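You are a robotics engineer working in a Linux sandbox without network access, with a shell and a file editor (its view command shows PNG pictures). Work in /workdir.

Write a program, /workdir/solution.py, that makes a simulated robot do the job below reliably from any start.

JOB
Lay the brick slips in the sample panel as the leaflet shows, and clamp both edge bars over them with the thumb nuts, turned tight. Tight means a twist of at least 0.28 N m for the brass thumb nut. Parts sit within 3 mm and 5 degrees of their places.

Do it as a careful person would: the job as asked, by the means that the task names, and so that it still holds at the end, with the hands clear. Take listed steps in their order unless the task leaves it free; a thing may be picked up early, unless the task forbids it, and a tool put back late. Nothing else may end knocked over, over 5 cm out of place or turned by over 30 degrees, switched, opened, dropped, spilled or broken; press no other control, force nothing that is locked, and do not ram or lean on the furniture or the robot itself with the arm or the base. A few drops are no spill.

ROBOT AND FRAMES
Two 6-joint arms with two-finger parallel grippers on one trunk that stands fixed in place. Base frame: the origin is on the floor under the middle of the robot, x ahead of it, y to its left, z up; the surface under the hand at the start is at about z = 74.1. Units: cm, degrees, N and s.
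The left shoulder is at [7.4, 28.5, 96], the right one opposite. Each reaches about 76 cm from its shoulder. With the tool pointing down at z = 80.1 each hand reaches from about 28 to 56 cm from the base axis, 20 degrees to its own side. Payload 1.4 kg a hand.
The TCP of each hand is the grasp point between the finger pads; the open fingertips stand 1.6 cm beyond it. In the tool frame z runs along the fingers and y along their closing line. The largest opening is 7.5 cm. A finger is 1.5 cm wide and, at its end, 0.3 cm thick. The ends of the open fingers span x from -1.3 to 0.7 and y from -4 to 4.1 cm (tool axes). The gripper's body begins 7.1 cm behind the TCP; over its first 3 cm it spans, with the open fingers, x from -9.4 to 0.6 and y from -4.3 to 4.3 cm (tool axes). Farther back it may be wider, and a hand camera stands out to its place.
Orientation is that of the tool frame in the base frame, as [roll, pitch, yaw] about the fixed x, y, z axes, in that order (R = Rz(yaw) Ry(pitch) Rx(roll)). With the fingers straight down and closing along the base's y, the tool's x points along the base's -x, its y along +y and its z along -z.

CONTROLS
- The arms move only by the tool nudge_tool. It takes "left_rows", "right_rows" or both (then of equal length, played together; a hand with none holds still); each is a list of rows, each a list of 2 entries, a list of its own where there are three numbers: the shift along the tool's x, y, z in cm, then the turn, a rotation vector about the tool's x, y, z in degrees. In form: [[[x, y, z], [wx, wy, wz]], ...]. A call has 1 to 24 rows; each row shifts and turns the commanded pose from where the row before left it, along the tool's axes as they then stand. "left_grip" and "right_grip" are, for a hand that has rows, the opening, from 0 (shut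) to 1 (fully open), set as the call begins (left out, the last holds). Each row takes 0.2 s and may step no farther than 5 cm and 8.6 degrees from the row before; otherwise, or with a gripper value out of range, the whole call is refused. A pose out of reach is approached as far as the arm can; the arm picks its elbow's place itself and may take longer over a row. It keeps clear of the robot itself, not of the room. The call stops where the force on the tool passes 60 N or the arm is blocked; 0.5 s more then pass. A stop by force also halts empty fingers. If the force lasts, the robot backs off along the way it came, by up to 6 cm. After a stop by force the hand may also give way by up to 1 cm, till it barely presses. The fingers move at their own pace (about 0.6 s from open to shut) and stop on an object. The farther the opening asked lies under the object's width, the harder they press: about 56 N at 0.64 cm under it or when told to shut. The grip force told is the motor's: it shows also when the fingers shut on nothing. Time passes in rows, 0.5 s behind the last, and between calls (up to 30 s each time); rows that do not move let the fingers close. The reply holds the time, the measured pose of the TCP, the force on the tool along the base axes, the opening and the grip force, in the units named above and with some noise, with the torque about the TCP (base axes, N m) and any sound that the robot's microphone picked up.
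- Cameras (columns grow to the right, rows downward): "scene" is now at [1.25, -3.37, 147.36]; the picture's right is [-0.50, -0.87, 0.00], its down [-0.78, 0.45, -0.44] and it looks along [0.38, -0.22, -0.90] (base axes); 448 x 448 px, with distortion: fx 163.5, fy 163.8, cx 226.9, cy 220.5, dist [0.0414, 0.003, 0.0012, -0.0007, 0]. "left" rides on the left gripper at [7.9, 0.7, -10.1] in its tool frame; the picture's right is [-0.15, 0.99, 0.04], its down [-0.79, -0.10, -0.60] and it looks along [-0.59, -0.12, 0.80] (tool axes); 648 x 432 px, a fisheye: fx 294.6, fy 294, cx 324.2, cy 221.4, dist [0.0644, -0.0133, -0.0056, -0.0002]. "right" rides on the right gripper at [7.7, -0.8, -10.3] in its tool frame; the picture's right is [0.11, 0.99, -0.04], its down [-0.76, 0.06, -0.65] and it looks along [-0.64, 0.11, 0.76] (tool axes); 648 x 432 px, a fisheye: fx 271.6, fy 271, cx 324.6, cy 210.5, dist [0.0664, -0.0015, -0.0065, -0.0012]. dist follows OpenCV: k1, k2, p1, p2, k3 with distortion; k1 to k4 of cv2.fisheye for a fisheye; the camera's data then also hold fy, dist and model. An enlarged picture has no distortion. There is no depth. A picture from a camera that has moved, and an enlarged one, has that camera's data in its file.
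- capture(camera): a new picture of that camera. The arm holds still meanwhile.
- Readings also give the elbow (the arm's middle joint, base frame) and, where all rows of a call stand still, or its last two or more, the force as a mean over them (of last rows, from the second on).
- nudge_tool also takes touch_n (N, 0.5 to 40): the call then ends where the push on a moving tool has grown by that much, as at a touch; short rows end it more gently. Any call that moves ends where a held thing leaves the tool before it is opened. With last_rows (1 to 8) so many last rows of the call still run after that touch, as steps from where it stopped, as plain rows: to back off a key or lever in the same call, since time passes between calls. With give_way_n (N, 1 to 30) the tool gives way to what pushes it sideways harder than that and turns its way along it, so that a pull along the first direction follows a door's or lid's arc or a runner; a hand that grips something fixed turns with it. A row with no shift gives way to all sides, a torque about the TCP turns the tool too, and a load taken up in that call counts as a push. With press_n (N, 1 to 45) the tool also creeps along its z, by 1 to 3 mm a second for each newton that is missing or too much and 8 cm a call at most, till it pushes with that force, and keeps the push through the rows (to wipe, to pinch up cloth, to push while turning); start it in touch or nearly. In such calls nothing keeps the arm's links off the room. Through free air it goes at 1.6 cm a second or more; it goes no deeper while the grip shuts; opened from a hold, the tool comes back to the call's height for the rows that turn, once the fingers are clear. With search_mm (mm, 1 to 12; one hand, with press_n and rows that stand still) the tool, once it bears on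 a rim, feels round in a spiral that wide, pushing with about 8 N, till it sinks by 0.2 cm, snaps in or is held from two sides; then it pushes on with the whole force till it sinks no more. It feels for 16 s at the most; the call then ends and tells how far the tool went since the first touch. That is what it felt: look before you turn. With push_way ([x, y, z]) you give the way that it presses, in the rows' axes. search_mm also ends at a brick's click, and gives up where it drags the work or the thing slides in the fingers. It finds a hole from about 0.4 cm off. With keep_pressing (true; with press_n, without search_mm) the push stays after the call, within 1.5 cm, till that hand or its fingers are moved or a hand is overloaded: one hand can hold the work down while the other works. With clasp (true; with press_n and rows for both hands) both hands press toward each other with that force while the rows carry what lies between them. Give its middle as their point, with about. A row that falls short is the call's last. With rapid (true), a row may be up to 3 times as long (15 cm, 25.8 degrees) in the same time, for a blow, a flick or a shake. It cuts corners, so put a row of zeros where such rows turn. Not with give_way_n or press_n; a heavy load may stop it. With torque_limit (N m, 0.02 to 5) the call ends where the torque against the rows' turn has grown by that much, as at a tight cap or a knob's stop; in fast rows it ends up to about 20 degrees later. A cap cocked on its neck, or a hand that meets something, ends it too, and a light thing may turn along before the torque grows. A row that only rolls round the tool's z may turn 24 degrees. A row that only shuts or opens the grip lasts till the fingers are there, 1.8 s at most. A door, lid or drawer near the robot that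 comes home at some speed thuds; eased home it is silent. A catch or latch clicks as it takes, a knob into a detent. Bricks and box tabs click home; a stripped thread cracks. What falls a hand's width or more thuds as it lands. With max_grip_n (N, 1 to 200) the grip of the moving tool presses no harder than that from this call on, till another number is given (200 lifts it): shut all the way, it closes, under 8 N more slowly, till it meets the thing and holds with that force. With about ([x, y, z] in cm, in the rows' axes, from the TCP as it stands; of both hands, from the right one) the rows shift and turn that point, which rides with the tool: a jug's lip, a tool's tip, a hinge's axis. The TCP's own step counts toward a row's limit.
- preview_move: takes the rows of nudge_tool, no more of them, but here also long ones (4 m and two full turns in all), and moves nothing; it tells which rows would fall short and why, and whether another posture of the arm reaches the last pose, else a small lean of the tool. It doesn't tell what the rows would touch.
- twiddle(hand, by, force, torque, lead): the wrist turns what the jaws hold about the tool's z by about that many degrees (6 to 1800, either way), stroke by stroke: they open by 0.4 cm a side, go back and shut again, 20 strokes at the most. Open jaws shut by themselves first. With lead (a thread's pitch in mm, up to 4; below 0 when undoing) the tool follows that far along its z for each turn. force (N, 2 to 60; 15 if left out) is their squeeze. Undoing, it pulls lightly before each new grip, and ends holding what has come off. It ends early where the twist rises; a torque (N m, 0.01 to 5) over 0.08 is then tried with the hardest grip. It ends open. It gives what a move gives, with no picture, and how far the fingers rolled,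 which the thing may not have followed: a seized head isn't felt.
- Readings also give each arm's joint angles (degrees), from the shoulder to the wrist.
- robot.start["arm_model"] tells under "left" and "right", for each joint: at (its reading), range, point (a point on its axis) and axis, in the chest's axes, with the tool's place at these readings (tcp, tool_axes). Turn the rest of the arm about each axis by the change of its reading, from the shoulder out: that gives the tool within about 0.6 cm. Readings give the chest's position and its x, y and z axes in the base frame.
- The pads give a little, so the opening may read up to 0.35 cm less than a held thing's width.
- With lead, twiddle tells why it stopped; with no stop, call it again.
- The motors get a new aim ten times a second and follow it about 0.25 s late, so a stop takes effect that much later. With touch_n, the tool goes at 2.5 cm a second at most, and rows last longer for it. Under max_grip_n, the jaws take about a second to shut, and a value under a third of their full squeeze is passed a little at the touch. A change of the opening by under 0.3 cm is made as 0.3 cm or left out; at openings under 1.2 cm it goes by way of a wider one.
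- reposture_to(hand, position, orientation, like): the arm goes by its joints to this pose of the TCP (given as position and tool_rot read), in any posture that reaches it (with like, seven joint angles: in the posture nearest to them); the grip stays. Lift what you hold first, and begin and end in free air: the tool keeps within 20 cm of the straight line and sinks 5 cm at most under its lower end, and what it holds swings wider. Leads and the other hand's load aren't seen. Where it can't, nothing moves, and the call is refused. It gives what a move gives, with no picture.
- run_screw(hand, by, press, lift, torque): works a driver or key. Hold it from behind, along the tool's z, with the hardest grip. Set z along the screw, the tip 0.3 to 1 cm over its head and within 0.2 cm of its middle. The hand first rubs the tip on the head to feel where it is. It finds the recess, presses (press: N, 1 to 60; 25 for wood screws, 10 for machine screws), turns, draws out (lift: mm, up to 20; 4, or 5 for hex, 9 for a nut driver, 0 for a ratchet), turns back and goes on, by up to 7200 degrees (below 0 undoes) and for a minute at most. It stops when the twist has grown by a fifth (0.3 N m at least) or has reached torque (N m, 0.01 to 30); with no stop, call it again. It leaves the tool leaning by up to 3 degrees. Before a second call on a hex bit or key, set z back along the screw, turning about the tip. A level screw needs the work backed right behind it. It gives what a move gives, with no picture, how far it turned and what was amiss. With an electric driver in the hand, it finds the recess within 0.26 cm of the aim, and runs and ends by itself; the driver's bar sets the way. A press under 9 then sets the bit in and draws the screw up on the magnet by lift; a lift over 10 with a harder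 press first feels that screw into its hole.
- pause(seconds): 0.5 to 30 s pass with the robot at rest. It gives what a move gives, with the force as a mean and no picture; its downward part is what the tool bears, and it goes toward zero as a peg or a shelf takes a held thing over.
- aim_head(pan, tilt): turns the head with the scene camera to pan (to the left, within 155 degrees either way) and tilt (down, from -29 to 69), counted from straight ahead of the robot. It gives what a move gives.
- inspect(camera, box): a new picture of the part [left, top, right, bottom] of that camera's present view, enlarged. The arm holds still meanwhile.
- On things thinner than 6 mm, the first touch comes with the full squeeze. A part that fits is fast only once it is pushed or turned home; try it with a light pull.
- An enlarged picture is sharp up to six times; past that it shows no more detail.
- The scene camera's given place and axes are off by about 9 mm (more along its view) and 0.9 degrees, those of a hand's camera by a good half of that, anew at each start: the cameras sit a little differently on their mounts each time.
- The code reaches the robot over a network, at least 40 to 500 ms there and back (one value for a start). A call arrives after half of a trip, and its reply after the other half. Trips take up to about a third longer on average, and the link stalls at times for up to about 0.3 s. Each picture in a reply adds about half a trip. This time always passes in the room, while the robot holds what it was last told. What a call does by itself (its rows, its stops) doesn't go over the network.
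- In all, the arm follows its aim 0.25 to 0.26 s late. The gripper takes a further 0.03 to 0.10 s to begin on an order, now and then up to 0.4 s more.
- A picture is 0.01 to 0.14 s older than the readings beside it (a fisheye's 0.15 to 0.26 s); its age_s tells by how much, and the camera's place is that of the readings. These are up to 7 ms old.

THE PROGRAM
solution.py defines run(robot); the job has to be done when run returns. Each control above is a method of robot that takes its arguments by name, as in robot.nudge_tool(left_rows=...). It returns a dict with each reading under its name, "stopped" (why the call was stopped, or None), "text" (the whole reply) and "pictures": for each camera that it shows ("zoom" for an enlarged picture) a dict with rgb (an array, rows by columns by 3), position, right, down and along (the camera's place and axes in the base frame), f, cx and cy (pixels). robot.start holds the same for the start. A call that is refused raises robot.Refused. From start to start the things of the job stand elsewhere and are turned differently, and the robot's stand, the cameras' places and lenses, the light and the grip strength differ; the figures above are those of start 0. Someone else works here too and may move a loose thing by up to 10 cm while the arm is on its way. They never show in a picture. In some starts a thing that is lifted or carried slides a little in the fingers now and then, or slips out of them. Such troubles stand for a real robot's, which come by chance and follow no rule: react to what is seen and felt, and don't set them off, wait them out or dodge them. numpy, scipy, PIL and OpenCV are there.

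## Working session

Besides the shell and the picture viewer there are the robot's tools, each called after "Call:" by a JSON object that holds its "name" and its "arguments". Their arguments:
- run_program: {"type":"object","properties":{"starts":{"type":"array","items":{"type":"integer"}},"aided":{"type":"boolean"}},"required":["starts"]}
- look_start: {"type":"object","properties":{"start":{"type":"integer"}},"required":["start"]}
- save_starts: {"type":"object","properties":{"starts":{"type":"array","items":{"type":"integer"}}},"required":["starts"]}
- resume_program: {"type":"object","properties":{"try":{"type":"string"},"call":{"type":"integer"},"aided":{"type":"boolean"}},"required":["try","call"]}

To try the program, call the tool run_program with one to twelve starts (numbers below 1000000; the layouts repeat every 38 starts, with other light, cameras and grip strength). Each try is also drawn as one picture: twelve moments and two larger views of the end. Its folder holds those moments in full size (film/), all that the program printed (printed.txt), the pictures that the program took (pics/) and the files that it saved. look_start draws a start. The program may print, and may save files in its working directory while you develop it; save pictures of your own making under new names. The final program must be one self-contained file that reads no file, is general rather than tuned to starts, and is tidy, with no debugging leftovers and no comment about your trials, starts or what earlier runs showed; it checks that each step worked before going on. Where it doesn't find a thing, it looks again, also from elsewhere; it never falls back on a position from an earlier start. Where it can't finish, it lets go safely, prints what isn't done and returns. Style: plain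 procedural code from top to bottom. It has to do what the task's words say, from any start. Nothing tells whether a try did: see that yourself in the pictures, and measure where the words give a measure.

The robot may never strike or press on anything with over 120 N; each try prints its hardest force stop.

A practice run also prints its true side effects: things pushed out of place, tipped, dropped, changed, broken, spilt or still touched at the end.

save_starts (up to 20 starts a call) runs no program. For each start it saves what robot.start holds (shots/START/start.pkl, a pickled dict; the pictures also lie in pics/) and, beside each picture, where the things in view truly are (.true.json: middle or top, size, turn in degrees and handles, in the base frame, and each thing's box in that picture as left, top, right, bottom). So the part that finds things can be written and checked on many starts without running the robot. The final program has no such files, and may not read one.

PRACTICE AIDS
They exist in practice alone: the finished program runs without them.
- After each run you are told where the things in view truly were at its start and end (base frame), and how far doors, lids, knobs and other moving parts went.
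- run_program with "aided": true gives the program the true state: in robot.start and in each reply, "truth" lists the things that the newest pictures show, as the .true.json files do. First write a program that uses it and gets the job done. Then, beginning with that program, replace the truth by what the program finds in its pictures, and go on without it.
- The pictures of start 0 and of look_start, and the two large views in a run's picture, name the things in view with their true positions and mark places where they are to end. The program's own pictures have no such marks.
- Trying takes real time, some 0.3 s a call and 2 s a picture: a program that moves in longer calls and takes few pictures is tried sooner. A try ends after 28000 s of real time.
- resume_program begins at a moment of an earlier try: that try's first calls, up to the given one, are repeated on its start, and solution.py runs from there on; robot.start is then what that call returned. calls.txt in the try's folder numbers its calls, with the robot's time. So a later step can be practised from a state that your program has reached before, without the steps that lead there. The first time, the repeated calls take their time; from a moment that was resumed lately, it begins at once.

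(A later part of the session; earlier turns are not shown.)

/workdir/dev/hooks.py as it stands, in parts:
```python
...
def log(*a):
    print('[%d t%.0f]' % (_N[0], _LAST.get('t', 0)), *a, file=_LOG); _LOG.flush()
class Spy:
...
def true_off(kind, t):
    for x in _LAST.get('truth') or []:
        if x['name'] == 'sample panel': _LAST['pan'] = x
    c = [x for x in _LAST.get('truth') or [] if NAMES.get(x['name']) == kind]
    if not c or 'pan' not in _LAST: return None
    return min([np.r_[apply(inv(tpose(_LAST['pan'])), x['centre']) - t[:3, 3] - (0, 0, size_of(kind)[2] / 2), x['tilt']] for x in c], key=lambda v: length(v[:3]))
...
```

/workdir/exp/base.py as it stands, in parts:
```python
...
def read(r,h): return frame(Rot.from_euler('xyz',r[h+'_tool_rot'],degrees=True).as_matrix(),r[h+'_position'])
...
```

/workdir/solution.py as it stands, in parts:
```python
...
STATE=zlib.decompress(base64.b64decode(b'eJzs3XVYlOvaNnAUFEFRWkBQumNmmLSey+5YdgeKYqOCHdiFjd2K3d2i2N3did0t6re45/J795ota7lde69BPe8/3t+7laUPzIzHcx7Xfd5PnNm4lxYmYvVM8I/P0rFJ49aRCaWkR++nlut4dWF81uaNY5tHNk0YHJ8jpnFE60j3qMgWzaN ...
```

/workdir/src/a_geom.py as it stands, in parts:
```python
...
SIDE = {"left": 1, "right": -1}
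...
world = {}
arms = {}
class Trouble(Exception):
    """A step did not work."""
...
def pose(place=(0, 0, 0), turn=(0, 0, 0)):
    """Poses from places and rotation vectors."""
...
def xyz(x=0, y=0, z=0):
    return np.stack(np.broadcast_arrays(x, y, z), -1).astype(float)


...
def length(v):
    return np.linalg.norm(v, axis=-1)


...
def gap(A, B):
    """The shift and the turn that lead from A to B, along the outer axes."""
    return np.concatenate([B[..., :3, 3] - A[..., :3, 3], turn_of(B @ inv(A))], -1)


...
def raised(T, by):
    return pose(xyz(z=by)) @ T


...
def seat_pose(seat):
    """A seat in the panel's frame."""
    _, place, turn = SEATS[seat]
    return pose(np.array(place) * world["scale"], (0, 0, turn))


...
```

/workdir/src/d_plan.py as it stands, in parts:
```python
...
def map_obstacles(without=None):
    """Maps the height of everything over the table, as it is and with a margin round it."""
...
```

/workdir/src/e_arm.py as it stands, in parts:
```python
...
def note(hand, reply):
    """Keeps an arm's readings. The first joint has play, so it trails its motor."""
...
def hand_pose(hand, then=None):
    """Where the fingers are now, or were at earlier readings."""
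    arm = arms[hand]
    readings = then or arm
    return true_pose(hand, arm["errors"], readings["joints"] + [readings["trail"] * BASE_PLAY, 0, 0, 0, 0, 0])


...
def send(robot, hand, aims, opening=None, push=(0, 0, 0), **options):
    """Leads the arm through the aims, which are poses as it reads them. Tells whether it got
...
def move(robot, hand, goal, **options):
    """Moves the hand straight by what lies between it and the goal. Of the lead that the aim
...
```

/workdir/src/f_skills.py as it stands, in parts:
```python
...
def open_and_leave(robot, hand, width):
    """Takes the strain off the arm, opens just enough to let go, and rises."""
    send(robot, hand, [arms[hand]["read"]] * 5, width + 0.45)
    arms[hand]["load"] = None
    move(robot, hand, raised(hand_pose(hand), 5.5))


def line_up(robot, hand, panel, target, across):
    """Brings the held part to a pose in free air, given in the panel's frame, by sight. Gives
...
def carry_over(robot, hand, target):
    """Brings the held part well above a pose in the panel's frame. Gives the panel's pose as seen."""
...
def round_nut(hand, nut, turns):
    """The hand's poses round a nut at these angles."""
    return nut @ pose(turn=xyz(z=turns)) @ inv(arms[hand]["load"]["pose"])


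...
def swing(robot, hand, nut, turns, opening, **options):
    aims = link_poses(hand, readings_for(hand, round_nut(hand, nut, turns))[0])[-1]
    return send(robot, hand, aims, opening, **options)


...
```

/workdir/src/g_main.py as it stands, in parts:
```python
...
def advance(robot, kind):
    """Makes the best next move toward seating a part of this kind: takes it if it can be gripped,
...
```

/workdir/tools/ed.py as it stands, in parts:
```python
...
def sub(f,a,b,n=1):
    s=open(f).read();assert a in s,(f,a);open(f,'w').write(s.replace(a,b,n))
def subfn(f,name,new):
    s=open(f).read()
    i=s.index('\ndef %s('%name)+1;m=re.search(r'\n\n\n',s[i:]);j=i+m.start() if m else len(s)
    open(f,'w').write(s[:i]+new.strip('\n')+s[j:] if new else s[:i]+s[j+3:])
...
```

```bash
cd /workdir && cat src/f_skills.py
```

```text
# ---------------------------------------------------------------- handling parts

FOUND = 0.42


def fit_panel(picture, hand, guess):
    """The panel's pose as this arm sees it."""
    near = apply(inv(guess), hand_pose(hand)[:3, 3])
    for shift, turn in ((0.2, 0.5), (0.7, 1.0)):
        panel, score = fit(picture, guess, panel_edges, (shift, shift, 0.2, 0.4, 0.4, turn), near)
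        if score > 0.3:
            return panel
    raise Trouble("the panel is not where it was")


def sight_part(robot, hand, part, shift, turn):
    """Brings a loose part's pose up to date from the hand's camera."""
    picture, tilt = look(robot, hand), 4 if part.get("perched") else 0.4
    spread = np.array([shift, shift, 0.15 + 0.2 * shift, tilt, tilt, turn])
    fits = []
    for widening in (1, 1.6, 2.5, 0.5):
        fits.append(fit_part(picture, part["kind"], part["pose"], widening * spread))
        T, score = max(fits, key=lambda found: found[1])
        if score > 0.6:
            break
    if score < FOUND:
        forget(part)
        raise Trouble(f"the {part['kind']} is not where it was")
    part["pose"] = T


def check_grip(hand, kind):
    if abs(arms[hand]["opening"] + 0.12 - size_of(kind)[1]) > 0.45:
        raise Trouble(f"the {kind} is not in the fingers")


def sight_load(robot, hand, high_up=False):
    """Measures how the part sits in the fingers. The smallest change that explains the picture
    is taken, the more so close to the panel: a turn between the pads first, then a slide. Gives
    the picture, with the part masked."""
    load, picture = arms[hand]["load"], look(robot, hand)
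    kind, pads = load["kind"], apply(inv(load["pose"]), FINGERTIP - (0, 0, 0.4))
    check_grip(hand, kind)
    changes = [((0.006, 0.003, 0.003, 0.05, 2, 0.05), 0), ((0.25, 0.05, 0.18, 0.4, 3, 0.3), 0.005 if high_up else 0.06),
               ((1.2, 0.1, 0.5, 1.5, 8, 0.5), 0.08)]
    if kind == "thumb nut":
        changes[1:] = [((0.2, 0.2, 0.05, 0.5, 0.5, 0), 0.04)]
    best, seen = 0.25, hand_pose(hand) @ load["pose"]
    foot_shows = seen[2, 3] > table_height() + 2 * world["scale"]
    for spread, margin in changes:
        T, score = fit_part(picture, kind, hand_pose(hand) @ load["pose"], spread, pads, foot_shows)
        if score > best + margin:
            best, seen = score, T
        if best > max(load["score"] - 0.12, 0.52) and (margin or not high_up):
            break
    if best < 0.3 and kind != "thumb nut":
        raise Trouble(f"the {kind} sits badly in the fingers")
    load.update(pose=inv(hand_pose(hand)) @ seen, score=max(load["score"], best))
    blot(picture, apply(seen, corners(kind)), 4)
    return picture


def grasp(robot, hand, part, grip):
    """Goes down to a loose part by sight and shuts the fingers on it."""
    kind = part["kind"]
    travel(robot, hand, raised(part["pose"] @ grip, 6), opening_for(kind))
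    sight_part(robot, hand, part, 0.8, 3)
    move(robot, hand, raised(part["pose"] @ grip, 2.2))
    sight_part(robot, hand, part, 0.25, 1)
    goal = part["pose"] @ grip
    settle(robot, hand, raised(goal, 2.2), 0.25, 1.2, 1.5)
    move(robot, hand, goal, touch_n=25)
    for across in (0.6, 0.2 if kind == "thumb nut" else 0.35):
        too_low = max(gap(hand_pose(hand), goal)[2], 0)
        settle(robot, hand, raised(goal, -too_low - 0.15), across, 0.32, 2, 5)
    if not is_within(gap(hand_pose(hand), raised(goal, -0.3)), 0.6, 0.65, 3):
        raise Trouble(f"the fingers do not get round the {kind}")
    set_opening(robot, hand, 0)
    check_grip(hand, kind)


def pick_up(robot, hand, part, grip):
    grasp(robot, hand, part, grip)
    held = inv(hand_pose(hand)) @ part["pose"]
    held[1, 3] = 0
    arms[hand]["load"] = {"kind": part["kind"], "pose": held, "score": 0}
    forget(part)
    move(robot, hand, raised(hand_pose(hand), 4))
    sight_load(robot, hand, high_up=True)


def open_and_leave(robot, hand, width):
    """Takes the strain off the arm, opens just enough to let go, and rises."""
    send(robot, hand, [arms[hand]["read"]] * 5, width + 0.45)
    arms[hand]["load"] = None
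    move(robot, hand, raised(hand_pose(hand), 5.5))


def line_up(robot, hand, panel, target, across):
    """Brings the held part to a pose in free air, given in the panel's frame, by sight. Gives
    the panel's pose as last seen."""
    load = arms[hand]["load"]
    move(robot, hand, panel @ target @ inv(load["pose"]))
    for _ in range(4):
        panel = fit_panel(sight_load(robot, hand), hand, panel)
        miss = gap(hand_pose(hand) @ load["pose"], panel @ target)
        if is_within(miss, across, 0.4, 3) and abs(miss[5]) * size_of(load["kind"])[0] < 100 * across:
            break
        settle(robot, hand, panel @ target @ inv(load["pose"]), 0.8 * across, 0.33, 0.6, 4)
    return panel


def carry_over(robot, hand, target):
    """Brings the held part well above a pose in the panel's frame. Gives the panel's pose as seen."""
    load = arms[hand]["load"]
    travel(robot, hand, world["panel"] @ raised(target, 3.8) @ inv(load["pose"]))
    panel = fit_panel(sight_load(robot, hand, high_up=True), hand, world["panel"])
    settle(robot, hand, panel @ raised(target, 3.8) @ inv(load["pose"]), 0.25, 0.9, 1)
    return panel


def sight_seated(robot, hand, kind, panel, target, doubt):
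    """Looks at a part just let go. Gives the panel's pose, the part's pose on it, and whether
    resting on the pocket's rim explains the picture better, by doubt, than lying flat."""
    picture = look(robot, hand)
    around = dict(picture, usable=picture["usable"].copy())
    blot(around, apply(panel @ target, corners(kind, 0.3)), 2)
    panel = fit_panel(around, hand, panel)
    stances = [(np.eye(4), 0)]
    for out in [(1, 0, 0), (-1, 0, 0), (0, 1, 0), (0, -1, 0)] * (kind != "edge bar"):
        slope = np.degrees(0.74 / abs(size_of(kind) @ out))
        stances.append((pose(0.42 * np.array(out) + (0, 0, 0.37), slope * np.cross(out, (0, 0, 1))), doubt))
    fits = [fit_part(picture, kind, panel @ target @ stance, (0.1, 0.1, 0.02, 0.1, 0.1, 0.6), loose=False) for stance, _ in stances]
    best = np.argmax([score - handicap for (_, score), (_, handicap) in zip(fits, stances)])
    if fits[best][1] < 0.3:
        raise Trouble(f"the {kind} is not seen in its place")
    return panel, inv(panel) @ fits[best][0], best > 0


def bed_in(robot, hand, seat, panel, target, grip):
    """Rubs a slip to and fro under the fingertips, which takes it off its pocket's rim, and checks
    that a slip or bar lies flat in its seat."""
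    kind, T, way = SEATS[seat][0], target, (panel @ target)[:3, 0]
    touch = raised(grip, size_of(kind)[2] - apply(grip, FINGERTIP)[2])
    for doubt in (0.12, 0.18, 0.25):
        if kind != "edge bar":
            set_opening(robot, hand, 0)
            draw(robot, hand, panel @ T @ touch, [far * way / length(way) for far in (0.8, -1.6)])
        panel, T, perched = sight_seated(robot, hand, kind, panel, target, doubt)
        if not perched:
            world["seated"][seat] = T
            return
        way = gap(panel @ T, panel @ target)[:3] * [1, 1, 0]
    raise Trouble(f"the {kind} rests on the rim of its pocket")


def seat_load(robot, hand, seat, target):
    """Lowers the held slip or bar into its seat and lets go."""
    load = arms[hand]["load"]
    kind, panel = load["kind"], carry_over(robot, hand, target)
    mouth, across = (2.35, 0.1) if kind == "edge bar" else (1.3, 0.14)
    for _ in range(4):
        panel = line_up(robot, hand, panel, raised(target, mouth), across)
        # With a deep grip the fingertips come down on the ribs before the slip reaches the floor.
        tips = apply(inv(load["pose"]), finger_points(0))[:, 2].min()
        rest = 0 if kind == "edge bar" else max(0.75 * world["scale"] - tips, 0)
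        for above in [*np.linspace(mouth, rest - 0.1, round(2 * mouth) + 1)[1:], rest - 0.1]:
            goal = panel @ raised(target, above) @ inv(load["pose"])
            if not move(robot, hand, goal, touch_n=25) or gap(goal, hand_pose(hand))[2] > 0.7:
                break
        panel = fit_panel(sight_load(robot, hand), hand, panel)
        miss = apply(inv(panel @ target) @ hand_pose(hand) @ load["pose"], corners(kind)[:4]) - corners(kind)[:4]
        if miss[:, 2].max() < rest + 0.35 and np.abs(miss[:, :2].mean(0)).max() < 0.35:
            break
    else:
        move(robot, hand, raised(hand_pose(hand), 4))
        raise Trouble(f"the {kind} does not go into its place")
    open_and_leave(robot, hand, size_of(kind)[1])
    bed_in(robot, hand, seat, panel, target, inv(load["pose"]))


def set_down(robot, hand, spot):
    """Puts the held part on a free spot of the table."""
    load = arms[hand]["load"]
    travel(robot, hand, raised(spot, 4) @ inv(load["pose"]))
    check_grip(hand, load["kind"])
    with suppress(Trouble):
        sight_load(robot, hand)
    move(robot, hand, raised(spot, 1.5) @ inv(load["pose"]))
    move(robot, hand, raised(spot, -0.3) @ inv(load["pose"]), touch_n=25)
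    world["parts"].append({"kind": load["kind"], "pose": spot})
    open_and_leave(robot, hand, size_of(load["kind"])[1] + 1)


def draw(robot, hand, touch, shifts, force=7):
    """Presses the shut fingers down at a pose, draws them along and rises. Gives how far they went."""
    arm, ramp = arms[hand], 1 + force // 2
    move(robot, hand, raised(touch, 1.2))
    move(robot, hand, raised(touch, -0.2), touch_n=25)
    going = send(robot, hand, [arm["aim"]] * ramp, push=xyz(z=-force))
    for shift in shifts:
        aims = [pose(share * shift) @ arm["aim"] for share in np.linspace(0, 1, int(5 + length(shift) / 0.7))]
        going = going and send(robot, hand, aims, push=force * (0.6 * shift / length(shift) - xyz(z=1)))
    send(robot, hand, [arm["aim"]] * ramp)
    gone = apply(hand_pose(hand) - touch, FINGERTIP) * [1, 1, 0]
    move(robot, hand, raised(hand_pose(hand), 5.5))
    return gone


def slide(robot, hand, part, press, shift):
    """Draws a part over the table under the shut fingers. Where they might slip off it, they go only a little way."""
    travel(robot, hand, raised(part["pose"] @ press, 5), 0)
    sight_part(robot, hand, part, 0.8, 3)
    before = part["pose"]
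    force = 7 if slant(before @ press) < 35 else 14 + 2 * world["failures"]
    if slant(before @ press) > PAD_TILT + 3:
        shift = shift * 1.5 / length(shift)
    part["pose"] = pose(draw(robot, hand, before @ press, [shift], force)) @ before
    sight_part(robot, hand, part, 1.0, 8)
    if length(gap(before, part["pose"])[:2]) < 0.3 * length(shift):
        raise Trouble(f"the {part['kind']} does not slide")


# ---------------------------------------------------------------- the thumb nuts

# The twist that counts as tight and the twist aimed at, in N m beyond that of a nut running free.
TIGHT, TWIST_AIM = 0.3, 0.4
# The least and the most turning that brings a nut down on its bar.
NUT_RUN = (1100, 2900)
NUT_GRIP = tip_pose((-0.25, 0, 0.65))


def round_nut(hand, nut, turns):
    """The hand's poses round a nut at these angles."""
    return nut @ pose(turn=xyz(z=turns)) @ inv(arms[hand]["load"]["pose"])


def widest_stroke(hand, nut, grip):
    """The longest run of angles, clockwise, through which the hand turns easily round a nut."""
    turns = np.arange(360, -180, -6)
    cost = strain(hand, raised(nut, 0.4) @ pose(turn=xyz(z=turns)) @ grip, opening_for("thumb nut"))
    windows = [slice(first, first + count) for first in range(60) for count in (25, 21, 17, 13, 9, 5)]
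    return turns[min(windows, key=lambda window: cost[window].max() + 150 / len(cost[window]))]


def swing(robot, hand, nut, turns, opening, **options):
    aims = link_poses(hand, readings_for(hand, round_nut(hand, nut, turns))[0])[-1]
    return send(robot, hand, aims, opening, **options)


def start_nut(robot, hand, seat, turns):
    """Sets the held nut on its stud and turns it until a light pull does not lift it off. Gives
    the pose of its seat as this arm sees it."""
    arm, target = arms[hand], seat_pose(seat) @ pose(turn=(0, 0, turns[0]))
    panel = carry_over(robot, hand, target)
    for aside in ((0, 0), (0, 0), (0.25, 0), (-0.25, 0), (0, 0.25), (0, -0.25)):
        panel = line_up(robot, hand, panel, pose((*aside, 1.6)) @ target, 0.12)
        for above in (1.1, 0.7, 0.35):
            move(robot, hand, panel @ pose((*aside, above)) @ target @ inv(arm["load"]["pose"]), touch_n=25)
        nut = panel @ pose(xyz(*aside)) @ seat_pose(seat)
        swing(robot, hand, raised(nut, 0.4), turns[1:], 0, torque_limit=0.4)
        height = hand_pose(hand)[2, 3]
        send(robot, hand, [arm["read"]] * 6, push=xyz(z=5))
        holds = hand_pose(hand)[2, 3] < height + 0.5
        send(robot, hand, [arm["aim"]] * 3)
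        if holds:
            return panel @ seat_pose(seat)
        swing(robot, hand, raised(nut, 2.2), np.r_[[turns[-1]] * 3, turns[::-1]], 0)
    raise Trouble("the thumb nut does not take the thread")


def fresh_grip(robot, hand, nut, turns):
    """Opens round a nut, turns back to the start of the stroke, shuts again and takes up the play."""
    now = turns[length(gap(hand_pose(hand), round_nut(hand, nut, turns))[:, 3:]).argmin()]
    back = np.linspace(now, turns[0], int(2 + (turns[0] - now) / 17))
    swing(robot, hand, nut, np.r_[now, now, back], opening_for("thumb nut"), rapid=True)
    settle(robot, hand, round_nut(hand, nut, turns[0]), 0.4, 0.45, 3, 3)
    swing(robot, hand, nut, turns[0] - np.r_[0, 0, 0, 0, 3], 0)
    check_grip(hand, "thumb nut")


def tighten(robot, hand, nut, turns, running):
    """Turns a nut on in small steps until the twist is reached or the pads slip. Tells whether it is tight."""
    fresh_grip(robot, hand, nut, turns)
    twists = [0, 0]
    for turn in np.arange(turns[0] - 5, max(turns[-1], turns[0] - 50), -2.5):
        swing(robot, hand, nut, [turn], 0)
        twists.append(arms[hand]["twist"] - running)
        steady = np.convolve(twists, np.ones(3) / 3, "valid")
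        runs_free, slips = len(steady) > 2 and steady[-1] < 0.1, steady[-1] < steady.max() - 0.07
        if steady[-1] > TWIST_AIM or runs_free or slips:
            break
    return steady.max() > TIGHT


def run_down(robot, hand, seat, nut, turns, turned):
    """Runs a nut, already turned so far, down its stud stroke by stroke and turns it tight."""
    arm, running = arms[hand], []
    arm["load"] = {"kind": "thumb nut", "pose": inv(NUT_GRIP)}
    part = {"kind": "thumb nut", "pose": world["panel"] @ seat_pose(seat)}
    world["parts"].append(part)
    try:
        for turned in range(turned, NUT_RUN[1], np.ptp(turns)):
            fresh_grip(robot, hand, nut, turns)
            if turned < NUT_RUN[0]:
                free = swing(robot, hand, nut, turns[2::2], 0, torque_limit=0.35, rapid=True)
            else:
                free = swing(robot, hand, nut, turns[1:], 0, torque_limit=0.22)
            if free and arm["twist"] < np.median(running + [arm["twist"]]) + 0.12:
                running.append(arm["twist"])
            elif tighten(robot, hand, nut, turns, np.median(running or [0.1])):
                forget(part)
                world["seated"][seat] = seat_pose(seat)
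                return
        raise Trouble("the thumb nut does not come tight")
    finally:
        open_and_leave(robot, hand, opening_for("thumb nut"))


def screw_on(robot, hand, seat):
    """Screws the held nut onto its stud."""
    load = arms[hand]["load"]
    load["pose"] = pose(load["pose"][:3, 3]) @ DOWN
    turns = widest_stroke(hand, world["panel"] @ seat_pose(seat), inv(load["pose"]))
    run_down(robot, hand, seat, start_nut(robot, hand, seat, turns), turns, np.ptp(turns))


def finish_in_place(robot, hand, seat, target, grip):
    """Goes back to a part that lies at its seat, and beds it in or turns it tight."""
    kind = SEATS[seat][0]
    if kind == "thumb nut":
        turns = widest_stroke(hand, world["panel"] @ seat_pose(seat), NUT_GRIP)
        target, grip = seat_pose(seat), pose(turn=(0, 0, turns[0])) @ NUT_GRIP
    travel(robot, hand, raised(world["panel"] @ target @ grip, 5.5), opening_for(kind))
    panel = fit_panel(look(robot, hand), hand, world["panel"])
    if kind == "thumb nut":
        for above in (3, 0.3):
            settle(robot, hand, raised(panel @ target @ grip, above), 0.3, 0.5, 2)
        run_down(robot, hand, seat, panel @ target, turns, NUT_RUN[0])
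    else:
        bed_in(robot, hand, seat, panel, target, grip)
```

```bash
cd /workdir && cat dev/hooks.py dev/nutm.py tools/nutt.py tools/mk.sh tools/ed.py tools/ev.sh tools/lg.sh tools/st.py exp/u.py exp/s2.py; cat /tmp/t6.py; cat tools/srch.py
```

```text
# ======== development hooks (never part of the final file)
import pickle, sys, time, os
np.set_printoptions(suppress=True, precision=2, linewidth=170)
_LOG = open('out.txt', 'w'); _FITS = []; _N = [0]; _LAST = {}
def log(*a):
    print('[%d t%.0f]' % (_N[0], _LAST.get('t', 0)), *a, file=_LOG); _LOG.flush()
class Spy:
    def __init__(s, r): s.r = r; s.start = r.start; s.Refused = r.Refused
    def __getattr__(s, n):
        def f(**k):
            rep = getattr(s.r, n)(**k); _N[0] += 1
            for key in ('t', 'truth'):
                if key in rep: _LAST[key] = rep[key]
            if 't' in rep: _LAST['rep'] = rep
            if rep.get('stopped'): log('STOP', n, rep['stopped'])
            for key in rep:
                if 'sound' in key or 'heard' in key or 'reach' in key: log('SOUND', key, rep[key])
            if n == 'inspect' and k['camera'] == 'scene':
                p = dict(rep['pictures']['zoom']); p['rgb'] = cv2.imencode('.png', p['rgb'])[1]
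                pickle.dump(dict(n=_N[0], box=k['box'], pic=p, truth=rep.get('truth')), open('scene.pkl', 'ab'))
            return rep
        return f
def overlay(picture, T, model, text='', guess=None):
    im = picture['rgb'][..., ::-1].copy(); im[picture['usable'] == 0] //= 2
    for TT, col in ((guess, (255, 80, 0)), (T, (0, 200, 0))):
        if TT is None: continue
        E = model(apply(inv(TT), picture['camera'][:3, 3]))
        for p in project(picture, apply(TT, E[:, :3])):
            if np.abs(p).max() < 2000: cv2.circle(im, (int(p[0] * 16), int(p[1] * 16)), 12 if TT is T else 6, col, -1, cv2.LINE_AA, 4)
    cv2.putText(im, text, (100, im.shape[0] - 10), 0, .6, (0, 255, 255), 2)
    return im
_fit = fit
def fit(picture, guess, model, spread, pivot=(0, 0, 0), tint=None):
    T, s = _fit(picture, guess, model, spread, pivot, tint)
    who = sys._getframe(1).f_code.co_name; loc = sys._getframe(1).f_locals
    if picture.get('model') == 'fisheye':
        meta = {k: v for k, v in picture.items() if k not in ('rgb', 'channels', 'usable')}
        pickle.dump(dict(i=len(_FITS), who=who, up=sys._getframe(2).f_code.co_name, meta=meta, key=picture['rgb'][100:300:20, 200:400:20].tobytes(), usable=cv2.imencode('.png', picture['usable'])[1],
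                         guess=guess, spread=spread, pivot=pivot, T=T, s=s, kind=loc.get('kind'), loose=loc.get('loose'), scale=world['scale'], seated=dict(world['seated'])), open('cases.pkl', 'ab'))
    if picture.get('model') == 'fisheye':
        d = gap(pose(pivot), inv(guess) @ T @ pose(pivot))
        log('   fit#%d' % len(_FITS), who, '%.2f' % s, d)
        _FITS.append(0)
        pickle.dump(cv2.imencode('.jpg', overlay(picture, T, model, '#%d %s %.2f' % (len(_FITS) - 1, who, s)), [1, 85])[1], open('fits.pkl', 'ab'))
    return T, s
NAMES = {'yellow brick slip': 'yellow slip', 'red brick slip': 'red slip', 'brown half slip': 'half slip', 'edge bar': 'edge bar', 'brass thumb nut': 'thumb nut'}
def tpose(t): return pose(t['centre'][:2] + [t['foot_top_z'][0]], (0, 0, t['yaw'] + (90 if t['name'] == 'edge bar' else 0)))
def true_world(tr):
    tr = list({(t['name'], tuple(t['centre'])): t for t in tr if 'centre' in t}.values())
    pan = [t for t in tr if t['name'] == 'sample panel'][0]
    _LAST['pan'] = pan; world['panel'] = tpose(pan); world['table height'] = world['panel'][2, 3]; world.setdefault('scale', pan['size'][0] / 45.2); world.setdefault('seated', {})
    world['parts'] = [dict(kind=NAMES[t['name']], pose=tpose(t)) for t in tr if t['name'] in NAMES and t['foot_top_z'][0] < table_height() + .5]
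    H = np.zeros(MAP_SHAPE); P = np.concatenate([map_points(), H[..., None]], -1)
    for t in tr:
        if t['name'] not in NAMES and t is not pan:
            q = np.abs(apply(inv(tpose(t)), P)); s = np.array(t['size']); ins = (q[..., 0] < s[0] / 2) & (q[..., 1] < s[1] / 2)
            H = np.maximum(H, ins * s[2] * ((1 - q[..., 1] / (s[1] / 2)) if 'leaflet' in t['name'] else 1))
    world['clutter'] = H; world['table'] = P[..., 0] > 17
def true_off(kind, t):
    for x in _LAST.get('truth') or []:
        if x['name'] == 'sample panel': _LAST['pan'] = x
    c = [x for x in _LAST.get('truth') or [] if NAMES.get(x['name']) == kind]
    if not c or 'pan' not in _LAST: return None
    return min([np.r_[apply(inv(tpose(_LAST['pan'])), x['centre']) - t[:3, 3] - (0, 0, size_of(kind)[2] / 2), x['tilt']] for x in c], key=lambda v: length(v[:3]))
def _wrap(name, after):
    f = globals()[name]
    def g(*a, **k):
        n = _N[0]
        try: r = f(*a, **k)
        except Trouble as e: log('TROUBLE in', name, e); raise
        after(r, _N[0] - n, *a, **k); return r
    globals()[name] = g
_wrap('settle', lambda r, n, robot, h, goal, *a, **k: n and log('  settle', r, n, gap(hand_pose(h), goal)))
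_wrap('move', lambda r, n, robot, h, goal, **k: log('  move', gap(hand_pose(h), goal), 'lead', gap(arms[h]['read'], arms[h]['aim'])[:3], _LAST['rep'][h + '_force']))
_wrap('line_up', lambda r, n, robot, h, p, t, *a: log('  lined', n, gap(t, inv(r) @ hand_pose(h) @ arms[h]['load']['pose']), 'true', true_off(arms[h]['load']['kind'], t)))
_wrap('pick_up', lambda r, n, robot, h, part, grip: log('PICKED', h, part['kind'], n, 'vs plan', gap(np.eye(4), grip @ arms[h]['load']['pose']), 'open', arms[h]['opening'], size_of(part['kind'])[1]))
_wrap('seat_load', lambda r, n, robot, h, seat, t: log('SEATED', h, seat, n, gap(t, world['seated'][seat]) if seat in world['seated'] else None, 'true', true_off(SEATS[seat][0], t)))
_wrap('swing', lambda r, n, robot, h, nut, turns, op, **k: log('  swing', r, n, '%.0f' % turns[-1], gap(round_nut(h, nut, turns[-1]), hand_pose(h)), 'Tz', arms[h]['twist'], arms[h]['opening'], _LAST['rep'][h + '_force']))
_wrap('start_nut', lambda r, n, robot, h, seat, turns: log('STARTED', h, seat, n, turns[0], turns[-1], 'true', true_off('thumb nut', seat_pose(seat))))
_wrap('screw_on', lambda r, n, robot, h, seat: log('SCREWED', h, seat, n))
_wrap('slide', lambda r, n, robot, h, part, press, shift: log('SLID', h, part['kind'], n, shift, part['pose'][:2, 3]))
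_wrap('set_down', lambda r, n, robot, h, spot: log('SETDOWN', h, n, spot[:2, 3]))
_wrap('travel', lambda r, n, robot, h, goal, *a: log('  travel', h, n, goal[:3, 3], arms[h]['joints'].round()))
_wrap('solve_errors', lambda r, n, h: log('CALIBRATED', h, '%.3f' % world['scale'], arms[h]['errors'].round(1)))
_wrap('sight_seated', lambda r, n, robot, h, kind, p, t, d: r[2] and log('PERCHED', gap(t, r[1]), 'true', true_off(kind, t)))
_adv = advance
def advance(robot, kind):
    pickle.dump((_N[0], {k: v for k, v in world.items() if k not in ('heights', 'heights with margin', 'room', 'views')}, {h: {k: v for k, v in a.items() if k != 'sights'} for h, a in arms.items()}), gzip.open('states.pkl.gz', 'ab'))
    log('ADVANCE', kind)
    return _adv(robot, kind)
import gzip

def _parts(): return [(p['kind'][0], p['pose'][:2, 3].round(1).tolist(), *(['perched'] if p.get('perched') else [])) for p in world['parts']]
_wrap('survey', lambda r, n, robot: log('SURVEY', sorted(world['seated']), world['panel'][:3, 3], _parts(), 'MISSING' * any(map(is_missing, KINDS))))
_wrap('search', lambda r, n, robot, place: log('SEARCH', place, n, _parts()))
_wrap('gauge', lambda r, n, robot: log('GAUGED', '%.3f' % world['scale'], table_height()))
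_wrap('return_to', lambda r, n, robot, part, seat: log('RETURNED', seat))
_wrap('seat_one', lambda r, n, robot, kind: None)
_wrap('tighten', lambda r, n, robot, h, nut, turns, running: log('TIGHTEN', r, n, running, arms[h]['twist']))
_wrap('draw', lambda r, n, robot, h, *a: log('  DRAWN', r))
def nut_edges(eye):
    """A nut from any side: the outline of its knurled head, and its hole and collar as far as they show."""
    radius, _, height = size_of("thumb nut") * [0.5, 0.5, 1]
    toward, neck, slope = xyz(*eye[:2]) / length(eye[:2]), NECK * height, eye[2] / length(eye)

    def arc(z, size, near, group, count):
        ring = circle((0, 0, z), size * radius, 1, ANY, group, count)
        return ring[(ring[:, 6:9] @ toward > 0) == near]

    def flanks(low, high, size, group):
        outs = [way * np.cross(toward, (0, 0, 1)) for way in (-1, 1)]
        return [line(size * radius * out + (0, 0, low), size * radius * out + (0, 0, high), out, ANY, group, 0.3) for out in outs]

    rows = [arc(height, 0.93, eye[2] < height, 0, 28), arc(neck, 0.95, eye[2] > neck, 0, 20), *flanks(neck, 0.9 * height, 0.97, 0)]
    if abs(slope) > 0.2:
        rows.append(circle((0, 0, height * (slope > 0)), 0.3 * radius, -1, DARKER, slope > 0, 14))
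    if slope < 0.2:
        rows += [arc(0, COL, True, 1, 20), arc(neck, COL, True, 1, 20)[:20 * (slope < 0)], *flanks(0, neck, COL, 1)]
    return np.vstack(rows)
import os
COL,NECK=float(os.environ.get('COL',.55)),float(os.environ.get('NECK',.4))
def stance(tilt, heading=0):
    """A nut that rests tipped over by so much, with the middle of its head over the origin."""
    radius, _, height = size_of("thumb nut") * [0.5, 0.5, 1]
    T = pose(turn=(0, tilt, 0)) @ pose((0, 0, -0.7 * height))
    lowest = apply(T, [(COL * radius, 0, 0), (radius, 0, NECK * height), (radius, 0, height)])[:, 2].min()
    return pose((0, 0, -lowest), xyz(z=heading)) @ T
exec(open('/workdir/tools/srch.py').read());exec(open('/workdir/dev/nutm.py').read())
C=pickle.load(open('/workdir/dev/nutcases.pkl','rb'));ims=[]
for n in (list(map(int,sys.argv[1:])) or range(len(C))):
    c=C[n];world['scale']=c['scale'];pic=dict(c['meta'],rgb=c['rgb'],channels=channels(c['rgb']),usable=cv2.imdecode(c['usable'],0))
    place=pose(c['guess'][:3,3]);res={};t=time.time()
    for tilt,hs in ((0,[0]),(180,[0]),(90,range(0,360,20)),(46,range(0,360,30))):
        res[tilt]=max([(*fit(pic,place@stance(tilt,h),nut_edges,(.6,.6,.6 if 0<tilt<180 else .3,6*(0<tilt<180),.5,0),(0,0,1)),h) for h in hs],key=lambda r:r[1])
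    best=max(res,key=lambda k:res[k][1])
    print(n,best,' '.join('%d:%.2f'%(k,v[1]) for k,v in res.items()),res[best][2],'%.1fs'%(time.time()-t))
    T=res[best][0];E=nut_edges(apply(inv(T),pic['camera'][:3,3]))
    p=np.clip(project(pic,apply(c['guess'],[(0,0,1)]))[0].astype(int),45,[600,385])
    z=cv2.resize(c['rgb'][p[1]-45:p[1]+45,p[0]-45:p[0]+45,::-1],(270,270),interpolation=cv2.INTER_CUBIC)
    for q in (project(pic,apply(T,E[:,:3]))-p+45.5)*3: cv2.circle(z,(int(q[0]),int(q[1])),1,(0,0,255),-1)
    cv2.putText(z,'%d: %d %.2f'%(n,best,res[best][1]),(2,14),0,.5,(0,0,255),1);ims.append(z)
mont(ims[:20],'/tmp/a.png',5)
#!/bin/bash
# mk.sh exp [state.pkl]
cd /workdir; cat src/[a-g]_*.py dev/hooks.py $1 > solution.py
if [ -n "$2" ]; then python3 -c "
import zlib,base64,sys
print('\nimport zlib,base64\nSTATE=zlib.decompress(base64.b64decode(%r))'%base64.b64encode(zlib.compress(open('$2','rb').read())))" >> solution.py; fi
cd /tmp; python3 -c "exec(open('/workdir/solution.py').read())"
import re
def sub(f,a,b,n=1):
    s=open(f).read();assert a in s,(f,a);open(f,'w').write(s.replace(a,b,n))
def subfn(f,name,new):
    s=open(f).read()
    i=s.index('\ndef %s('%name)+1;m=re.search(r'\n\n\n',s[i:]);j=i+m.start() if m else len(s)
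    open(f,'w').write(s[:i]+new.strip('\n')+s[j:] if new else s[:i]+s[j+3:])
A,B,C,D,E,F,G=['/workdir/src/'+n+'.py' for n in 'a_geom b_vision c_survey d_plan e_arm f_skills g_main'.split()]
#!/bin/bash
# ev.sh RUNNO starts...
r=$1; shift
for s in "$@"; do echo == $s; grep -hE "TIGHTEN|TROUBLE|STOP|SOUND|PERCHED|RETURNED|SLID" /workdir/runs/${r}_start$s/out.txt | grep -v "torque grew\|in seat_one" | sed 's/out of reach, approached as far as the arm can//; s/; the commanded.*//' | cut -c1-140 | head -${N:-24}; done
#!/bin/bash
awk -F'[][ ]' -v a=$2 -v b=$3 '$2>=a && $2<=b' /workdir/runs/$1/out.txt | cut -c1-${4:-135}
import sys,pickle,gzip
run,n=sys.argv[1],int(sys.argv[2]);f=gzip.open(f'/workdir/runs/{run}/states.pkl.gz')
while True:
    k,w,a=pickle.load(f)
    if k==n: break
pickle.dump((w,a),open('/tmp/state.pkl','wb'))

_run=run
def run(robot): _run(Spy(robot))

def resume(robot):
    w,a=pickle.loads(STATE);world.clear();world.update(w);arms.update(a)
    for h in SIDE: note(h,robot.start);arms[h].setdefault('barred',[])
    map_obstacles()
def run(robot):
    resume(robot);robot=Spy(robot)
    part=loose_parts('half slip')[0]
    cost,hand,press,shift=plan_slide(part);arm=arms[hand]
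    travel(robot, hand, raised(part["pose"] @ press, 5), 0)
    sight_part(robot, hand, part, 0.8, 3)
    touch=part['pose']@press;force=14
    def rep(w):
        r=_LAST['rep'];log('RES',w,(apply(hand_pose(hand),FINGERTIP)-[0,0,table_height()]),arm['joints'].round(1),(joints_for(hand,commanded(hand))[0]-arm['joints']).round(1),r[hand+'_force'],r[hand+'_wrist_torque'])
    move(robot, hand, raised(touch, 1.2))
    move(robot, hand, raised(touch, -0.2), touch_n=25);rep('touch')
    send(robot, hand, [arm["aim"]] * 8, push=xyz(z=-force));rep('press')
    aims = [pose(share * shift) @ arm["aim"] for share in np.linspace(0, 1, int(5 + length(shift) / 0.7))]
    for i in range(0,len(aims),2):
        ok=send(robot, hand, aims[i:i+2], push=force * (0.6 * shift / length(shift) - xyz(z=1)));rep(i)
        if not ok: log(_LAST['rep']['text']);break
    robot.capture(camera=hand);robot.inspect(camera='scene',box=[200,100,380,280])
    send(robot, hand, [arm["aim"]] * 8);rep('off')
    move(robot, hand, raised(hand_pose(hand), 5.5));rep('up')
exec(open('/workdir/tools/srch.py').read())
def hv(run,n):
    L=scene(run);i=[e['n'] for e in L].index(n)
    return plan_view([dict(q,camera=world['head error']@q['camera']) for q in (prepared(e['pic']) for e in L[i:i+4])])
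CASES=(('042_start10',535,572),('036_start17',434,468),('036_start26',360,457),('036_start33',425,523))
if __name__=='__main__':
  ims=[]
  for run,a,b in CASES:
    restore(run,-1);va,vb=hv(run,a),hv(run,b)
    d=length(colours(va)-colours(vb))*(va['usable']&vb['usable'])
    cut=lambda im: im[460:130:-1,680:130:-1]
    ims+=[cut(vb['rgb'][...,::-1]).copy(),cut(np.dstack([np.uint8(np.clip(d*600,0,255))]*3)).copy()]
  mont(ims,'/tmp/a.png',2)
exec(open('/workdir/tools/sv.py').read())
import json
def loadpic(run,name):
    j=json.load(open(f'/workdir/runs/{run}/pics/{name}.json'));j['rgb']=cv2.imread(f'/workdir/runs/{run}/pics/{name}.png')[...,::-1].copy();return j
class Fake:
    def __init__(s,p): s.p=p
    def capture(s,camera): return {'pictures':{camera:s.p}}
def restore(run,k):
    n,w,a=states(run)[k];world.clear();world.update(w);arms.update(a);[x.setdefault('barred',[]) for x in a.values()];map_obstacles();return n
def put_arm(run,name):
    s=int(run.split('start')[1]);st=pickle.load(open(f'/workdir/shots/{s}/start.pkl','rb'));h=name.split('_')[1]
    note(h,st);m=inv(arms[h]['read'])@prepared(st['pictures'][h])['camera']
    p=loadpic(run,name);read=prepared(p)['camera']@inv(m);arms[h].update(read=read,joints=joints_for(h,read)[0],opening=7.5,trail=0)
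    return h,Fake(p)
def hview(run,name):
    h,r=put_arm(run,name);view=plan_view([look(r,h)])
    rows, columns = np.indices(view["usable"].shape)
    view["usable"][np.hypot(columns - view["cx"], rows - view["cy"]) > 1.4 * view["f"]] = 0
    for leaflet in world["leaflets"]: blot(view, leaflet, 3)
    return view
def dbg(view,kind):
    maps, colour = edge_maps(view), colours(view)
    least_clear, least_score, least_seen, least_coloured = SIGNS[kind]
    coloured, edges = has_colour(kind, colour) & (view["usable"] > 0), part_edges(kind, FAR_ABOVE, False)
    where = (cv2.blur(np.float32(coloured), (13, 13))[::2, ::2] > 0.7 * least_coloured)
    for guess in best_places(maps, edges, np.arange(0, 1 if kind == "thumb nut" else 180, 3), where, least_clear)[:5]:
        T, score = fit(view, guess, lambda _: edges, (0.4, 0.4, 0.5, 0, 0, 2 * (kind != "thumb nut")))
        seen = share(view, view["usable"], kind, T)
        print('  ',T[:3,3],'%.0f'%heading(T),'score %.2f seen %.2f col %.2f'%(score,seen,share(view, coloured, kind, T)/max(seen,.01)),np.median(sample(colour,top_pixels(view,kind,T)).reshape(-1,3),0))
    im=view['rgb'][...,::-1].copy();im[view['usable']==0]//=2;im2=im.copy();im2[coloured]=(0,255,0)
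    c=int(view['cx']);return np.hstack([i[330:80:-1,c+170:c-170:-1] for i in (im,im2)])
```

```bash
cd /workdir && tools/mk.sh exp/u.py && (time timeout 500 python3 tools/simplan.py 11 6) 2>&1 | tail -30
```

```text
11  Y:R-1,L-1, R:R0,R4, H:L-2,R4,d12/5@43,R2,d12/8@43,d11/4@30,L2, E:R-3,L-3, T:s6,L-3,s7,R-3, 9s
6  Y:R-1,L2, R:R0,d11/6@15,R2, H:L-1,R2,d12/6@43,d8/2@30,R-2,d12/8@43,R10, E:R-2,R11, T:R-1,R6, 7s

real	0m16.432s
user	0m16.493s
sys	0m0.941s
```

```bash
cd /workdir && for r in 042_start10 042_start9 042_start8 038_start26; do echo == $r; grep -B7 "STARTED" runs/$r/out.txt | grep -v "fit#" | cut -c1-170; done
```

```text
== 042_start10
[556 t839]   lined 4 [ 0.01 -0.03 -0.04  0.02  0.16 -0.19] true [-0.14  0.12 -0.2   0.  ]
[557 t840]   move [-0.12  0.09 -0.11  0.04  0.15 -0.15] lead [ 0.04 -0.23  0.47] [0.3, -1.0, -0.2]
[558 t842]   move [ 0.25  0.06 -0.18  0.32 -0.51  0.59] lead [ 0.29 -0.2   0.3 ] [-1.9, -0.3, 1.8]
[559 t842]   move [ 0.19  0.04 -0.5   0.23 -0.45 -0.01] lead [ 0.47 -0.15 -0.2 ] [0.3, -0.4, 6.4]
[560 t848]   swing True 1 12 [ 0.84  0.04  0.47 -0.01 -1.91  0.19] Tz 0.06 2.31 [5.6, -2.6, 5.1]
[562 t851] STARTED right 11 14 156 12 true [-0.16  0.88  0.7   3.  ]
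== 042_start9
[491 t779]   lined 4 [ 0.03  0.03  0.02 -0.03  0.02 -0.18] true [ 0.06 -0.01  0.04  0.  ]
[492 t780]   move [ 0.11 -0.04 -0.07 -0.11 -0.2  -0.2 ] lead [-0.14 -0.14 -0.13] [0.2, 0.1, 1.2]
[493 t782]   move [-0.02  0.02 -0.13  0.22  0.17  0.35] lead [-0.18 -0.15 -0.24] [-3.6, -0.2, 2.1]
[494 t782]   move [-0.05 -0.01 -0.46  0.09  0.14  0.22] lead [-0.18 -0.1  -0.71] [-2.8, 1.0, 6.3]
[495 t788]   swing True 1 12 [ 0.01  0.06  0.37 -0.04  0.62  0.55] Tz 0.07 2.63 [0.9, -0.9, 2.7]
[497 t791] STARTED right 11 12 156 12 true [ 0.06 -0.01  0.84  0.  ]
--
[591 t994]   lined 9 [ 0.04 -0.09 -0.26 -0.08 -0.03 -0.01] true [-0.05 -0.19 -0.26  0.  ]
[592 t996]   move [ 0.06 -0.06  0.02 -0.17  0.18  0.32] lead [-0.14 -0.17  0.01] [-6.2, 4.6, 0.5]
[593 t997]   move [-0.05  0.02 -0.17  0.19 -0.2  -0.39] lead [-0.23 -0.18 -0.16] [-0.2, -0.2, 1.8]
[594 t998]   move [-0.07 -0.01 -0.5   0.15 -0.06  0.27] lead [-0.16 -0.07 -0.66] [-0.5, 0.1, 2.3]
[595 t1003]   swing True 1 6 [ 0.09 -0.04  0.54 -0.7   0.24  0.05] Tz 0.09 2.61 [6.8, -8.6, 0.6]
[597 t1006] STARTED left 10 18 150 6 true [-0.05 -0.09  0.84  0.  ]
== 042_start8
[553 t1023]   lined 9 [ 0.07 -0.01 -0.15  0.18  0.1   0.06] true [ 0.16 -0.19  0.11  1.  ]
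[554 t1025]   move [ 0.07 -0.1  -0.05  0.03  0.05  0.45] lead [-0.07 -0.06  0.03] [-4.5, 1.5, 1.8]
[555 t1026]   move [ 0.01 -0.13  0.11 -0.36 -0.28 -0.59] lead [ 0.02 -0.1   0.14] [-1.9, 2.0, 0.6]
[556 t1027]   move [ 0.01 -0.12 -0.12 -0.33 -0.2   0.21] lead [ 0.07 -0.17  0.02] [1.1, 0.1, 1.5]
[557 t1033]   swing True 1 0 [0.02 0.07 0.08 0.01 0.22 0.54] Tz 0.08 2.27 [0.2, 1.8, -1.9]
[559 t1036] STARTED left 10 17 144 0 true [-0.05 -0.25  0.71  0.  ]
--
[652 t1268]   lined 5 [ 0.07 -0.04 -0.19  0.1  -0.26 -0.33] true [-0.09  0.07 -0.19  0.  ]
[653 t1270]   move [-0.04 -0.04 -0.    0.16  0.15 -0.37] lead [ 0.04 -0.04 -0.06] [-3.4, -0.5, 0.9]
[654 t1272]   move [ 0.02 -0.03 -0.04  0.06 -0.05 -0.16] lead [ 0.09  0.14 -0.1 ] [-2.9, 0.2, 1.3]
[655 t1273]   move [ 0.    0.02 -0.37  0.05 -0.05 -0.06] lead [ 0.09  0.16 -0.47] [-6.6, 0.9, 1.8]
[656 t1279]   swing True 1 24 [ 0.04 -0.    0.3  -0.46  0.2   0.37] Tz 0.05 2.32 [5.4, -1.2, 0.2]
[658 t1282] STARTED right 11 15 168 24 true [0.03 0.15 0.71 0.  ]
== 038_start26
[515 t841]   lined 6 [ 0.   -0.   -0.05 -0.22  0.16 -0.1 ] true [-0.27 -0.02 -0.23  0.  ]
[516 t842]   move [-0.37  0.04 -0.21  0.    0.67  0.05] lead [-0.14 -0.03 -0.17] [-3.8, -0.9, 1.0]
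[517 t843]   move [-0.19  0.04 -0.35 -0.03  0.38  0.06] lead [-0.33  0.02 -0.51] [1.4, 0.3, 4.4]
[518 t844]   move [-0.18 -0.   -0.65  0.18  0.36 -0.05] lead [-0.5   0.01 -1.16] [2.1, -0.4, 5.8]
[519 t850]   swing True 1 36 [ 0.03 -0.08  0.64 -0.06  0.04 -0.06] Tz 0.08 2.59 [1.5, -0.2, 1.9]
[521 t853] STARTED right 11 15 180 36 true [-0.08  0.1   0.87  8.  ]
--
[615 t1065]   lined 4 [-0.04 -0.04 -0.02 -0.31 -0.06  0.02] true [-0.21 -0.23  0.07  1.  ]
[616 t1066]   move [-0.   -0.06 -0.01  0.08  0.07 -0.25] lead [-0.1   0.08 -0.09] [2.2, -0.5, 0.5]
[617 t1067]   move [ 0.08 -0.06 -0.12 -0.25 -0.08  0.06] lead [ 0.    0.07 -0.21] [1.1, 0.4, -0.3]
[618 t1068]   move [ 0.05  0.03 -0.2   0.05 -0.12  0.17] lead [ 0.05  0.09 -0.41] [-4.9, 1.1, 1.2]
[619 t1074]   swing True 1 36 [-0.1   0.05  0.13  0.21  0.32  0.6 ] Tz 0.05 2.59 [0.2, 0.1, 0.1]
[621 t1077] STARTED left 10 14 180 36 true [-0.12 -0.12  0.67  0.  ]
```

```bash
cd /workdir && cat exp/s1.py && python3 - <<'E'
exec(open('tools/ed.py').read())
subfn(F,'start_nut','''
def start_nut(robot, hand, seat, turns):
    """Sets the held nut on its stud and turns it until a light pull does not lift it off. Gives
    the pose of its seat as this arm sees it."""
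    arm, target = arms[hand], seat_pose(seat) @ pose(turn=(0, 0, turns[0]))
    panel = carry_over(robot, hand, target)
    for aside in NUT_ASIDE:
        panel = line_up(robot, hand, panel, pose((*aside, 1.6)) @ target, 0.12)
        nut = panel @ pose(xyz(*aside)) @ seat_pose(seat)
        for above in (1.1, 0.8, 0.55, 0.3):
            move(robot, hand, round_nut(hand, raised(nut, above), turns[0]), touch_n=25)
            height = gap(nut, hand_pose(hand) @ arm["load"]["pose"])[2]
            if height > above + 0.3:
                break
        swing(robot, hand, raised(nut, height), turns, 0, push=xyz(z=-2.5), torque_limit=0.4)
        pressed = hand_pose(hand) @ arm["load"]["pose"]
        send(robot, hand, [raised(arm["read"], 0.6)] * 7, push=xyz(z=4))
        rise = gap(pressed, hand_pose(hand) @ arm["load"]["pose"])[2]
        send(robot, hand, [arm["read"]] * 3)
        log('NUTTEST', aside, 'height %.2f rise %.2f' % (height, rise), gap(nut, pressed)[:3], true_off('thumb nut', seat_pose(seat)))
        if rise < 0.55 and length(gap(nut, pressed)[:2]) < 0.6:
            return panel @ seat_pose(seat)
        swing(robot, hand, raised(nut, 2.2), np.r_[[turns[-1]] * 3, turns[::-1]], 0)
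    raise Trouble("the thumb nut does not take the thread")
''')
sub(F,'NUT_GRIP = ','NUT_ASIDE = [(0, 0), (0, 0), (0.25, 0), (-0.25, 0), (0, 0.25), (0, -0.25)]\nNUT_GRIP = ')
E
cat > exp/s3.py <<'E'

def resume(robot):
    w,a=pickle.loads(STATE);world.clear();world.update(w);arms.update(a)
    for h in SIDE: note(h,robot.start);arms[h].setdefault('barred',[])
    map_obstacles()
def run_down(robot,hand,*a): open_and_leave(robot,hand,3.5)
NUT_ASIDE=[(0.7,0),(0,-.5),(-.35,0)]+NUT_ASIDE
def run(robot):
    resume(robot);robot=Spy(robot)
    advance(robot,'thumb nut')
E
python3 tools/st.py 042_start10 538; tools/mk.sh exp/s3.py /tmp/state.pkl
```

```text
def resume(robot):
    w,a=pickle.loads(STATE);world.clear();world.update(w);arms.update(a)
    for h in SIDE: note(h,robot.start);arms[h].setdefault('barred',[])
    map_obstacles()
def draw2(robot, hand, touch, shift, N, lat):
    arm = arms[hand]
    move(robot, hand, raised(touch, 1.2))
    move(robot, hand, raised(touch, -0.2), touch_n=25)
    send(robot, hand, [arm["aim"]] * int(N/2+1), push=xyz(z=-N));f0=_LAST['rep'][hand+'_force'];z0=apply(hand_pose(hand)-touch,FINGERTIP)
    aims = [pose(share * shift) @ arm["aim"] for share in np.linspace(0, 1, int(5 + length(shift) / 0.7))]
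    send(robot, hand, aims, push=xyz(z=-N) + lat * shift / length(shift));f1=_LAST['rep'][hand+'_force'];z1=apply(hand_pose(hand)-touch,FINGERTIP)
    send(robot, hand, [arm["aim"]] * int(N/2+1))
    gone = apply(hand_pose(hand) - touch, FINGERTIP) * [1, 1, 0]
    move(robot, hand, raised(hand_pose(hand), 5.5))
    return gone,f0,f1,z0,z1
def run(robot):
    resume(robot);robot=Spy(robot);h='right'
    part=min(loose_parts('half slip'),key=lambda p:p['pose'][1,3]);map_obstacles(part)
    for tilt,roll,N,lat,sg in ((0,0,7,4,-1),(50,60,7,4,1),(50,60,14,9,1),(0,0,7,4,-1),(50,90,7,4,1),(45,0,7,4,1),(0,0,7,4,-1),(50,30,7,4,1),(62,75,7,4,1),(0,0,7,4,-1),(42,60,7,4,1),(30,90,7,4,1),(0,0,7,4,-1),(50,105,7,4,1),(62,90,14,9,1)):
        spot=apply(part['pose'],xyz(z=size_of('half slip')[2]));b=to_polar(h,tip_pose(spot))[0]
        press=inv(part['pose'])@tip_pose(spot,b,tilt,roll)
        if not np.isfinite(strain(h,(part['pose']@press)[None],0)[0]):
            roll=-roll;press=inv(part['pose'])@tip_pose(spot,b,tilt,roll)
            if not np.isfinite(strain(h,(part['pose']@press)[None],0)[0]): log('RES skip',tilt,roll);continue
        travel(robot,h,raised(part['pose']@press,5),0);sight_part(robot,h,part,.8,3)
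        before=part['pose'];shift=-sg*(2 if sg>0 else 3)*xyz(np.cos(np.radians(b)),np.sin(np.radians(b)))
        gone,f0,f1,z0,z1=draw2(robot,h,before@press,shift,N,lat)
        part['pose']=pose(gone*.6)@before;sight_part(robot,h,part,1.0,8)
        log('RES',tilt,roll,N,(-(before@press)[2,:3]),'finger',gone[:2],'part',gap(before,part['pose'])[[0,1,5]],f0,f1,z0,z1[2].round(2))
```

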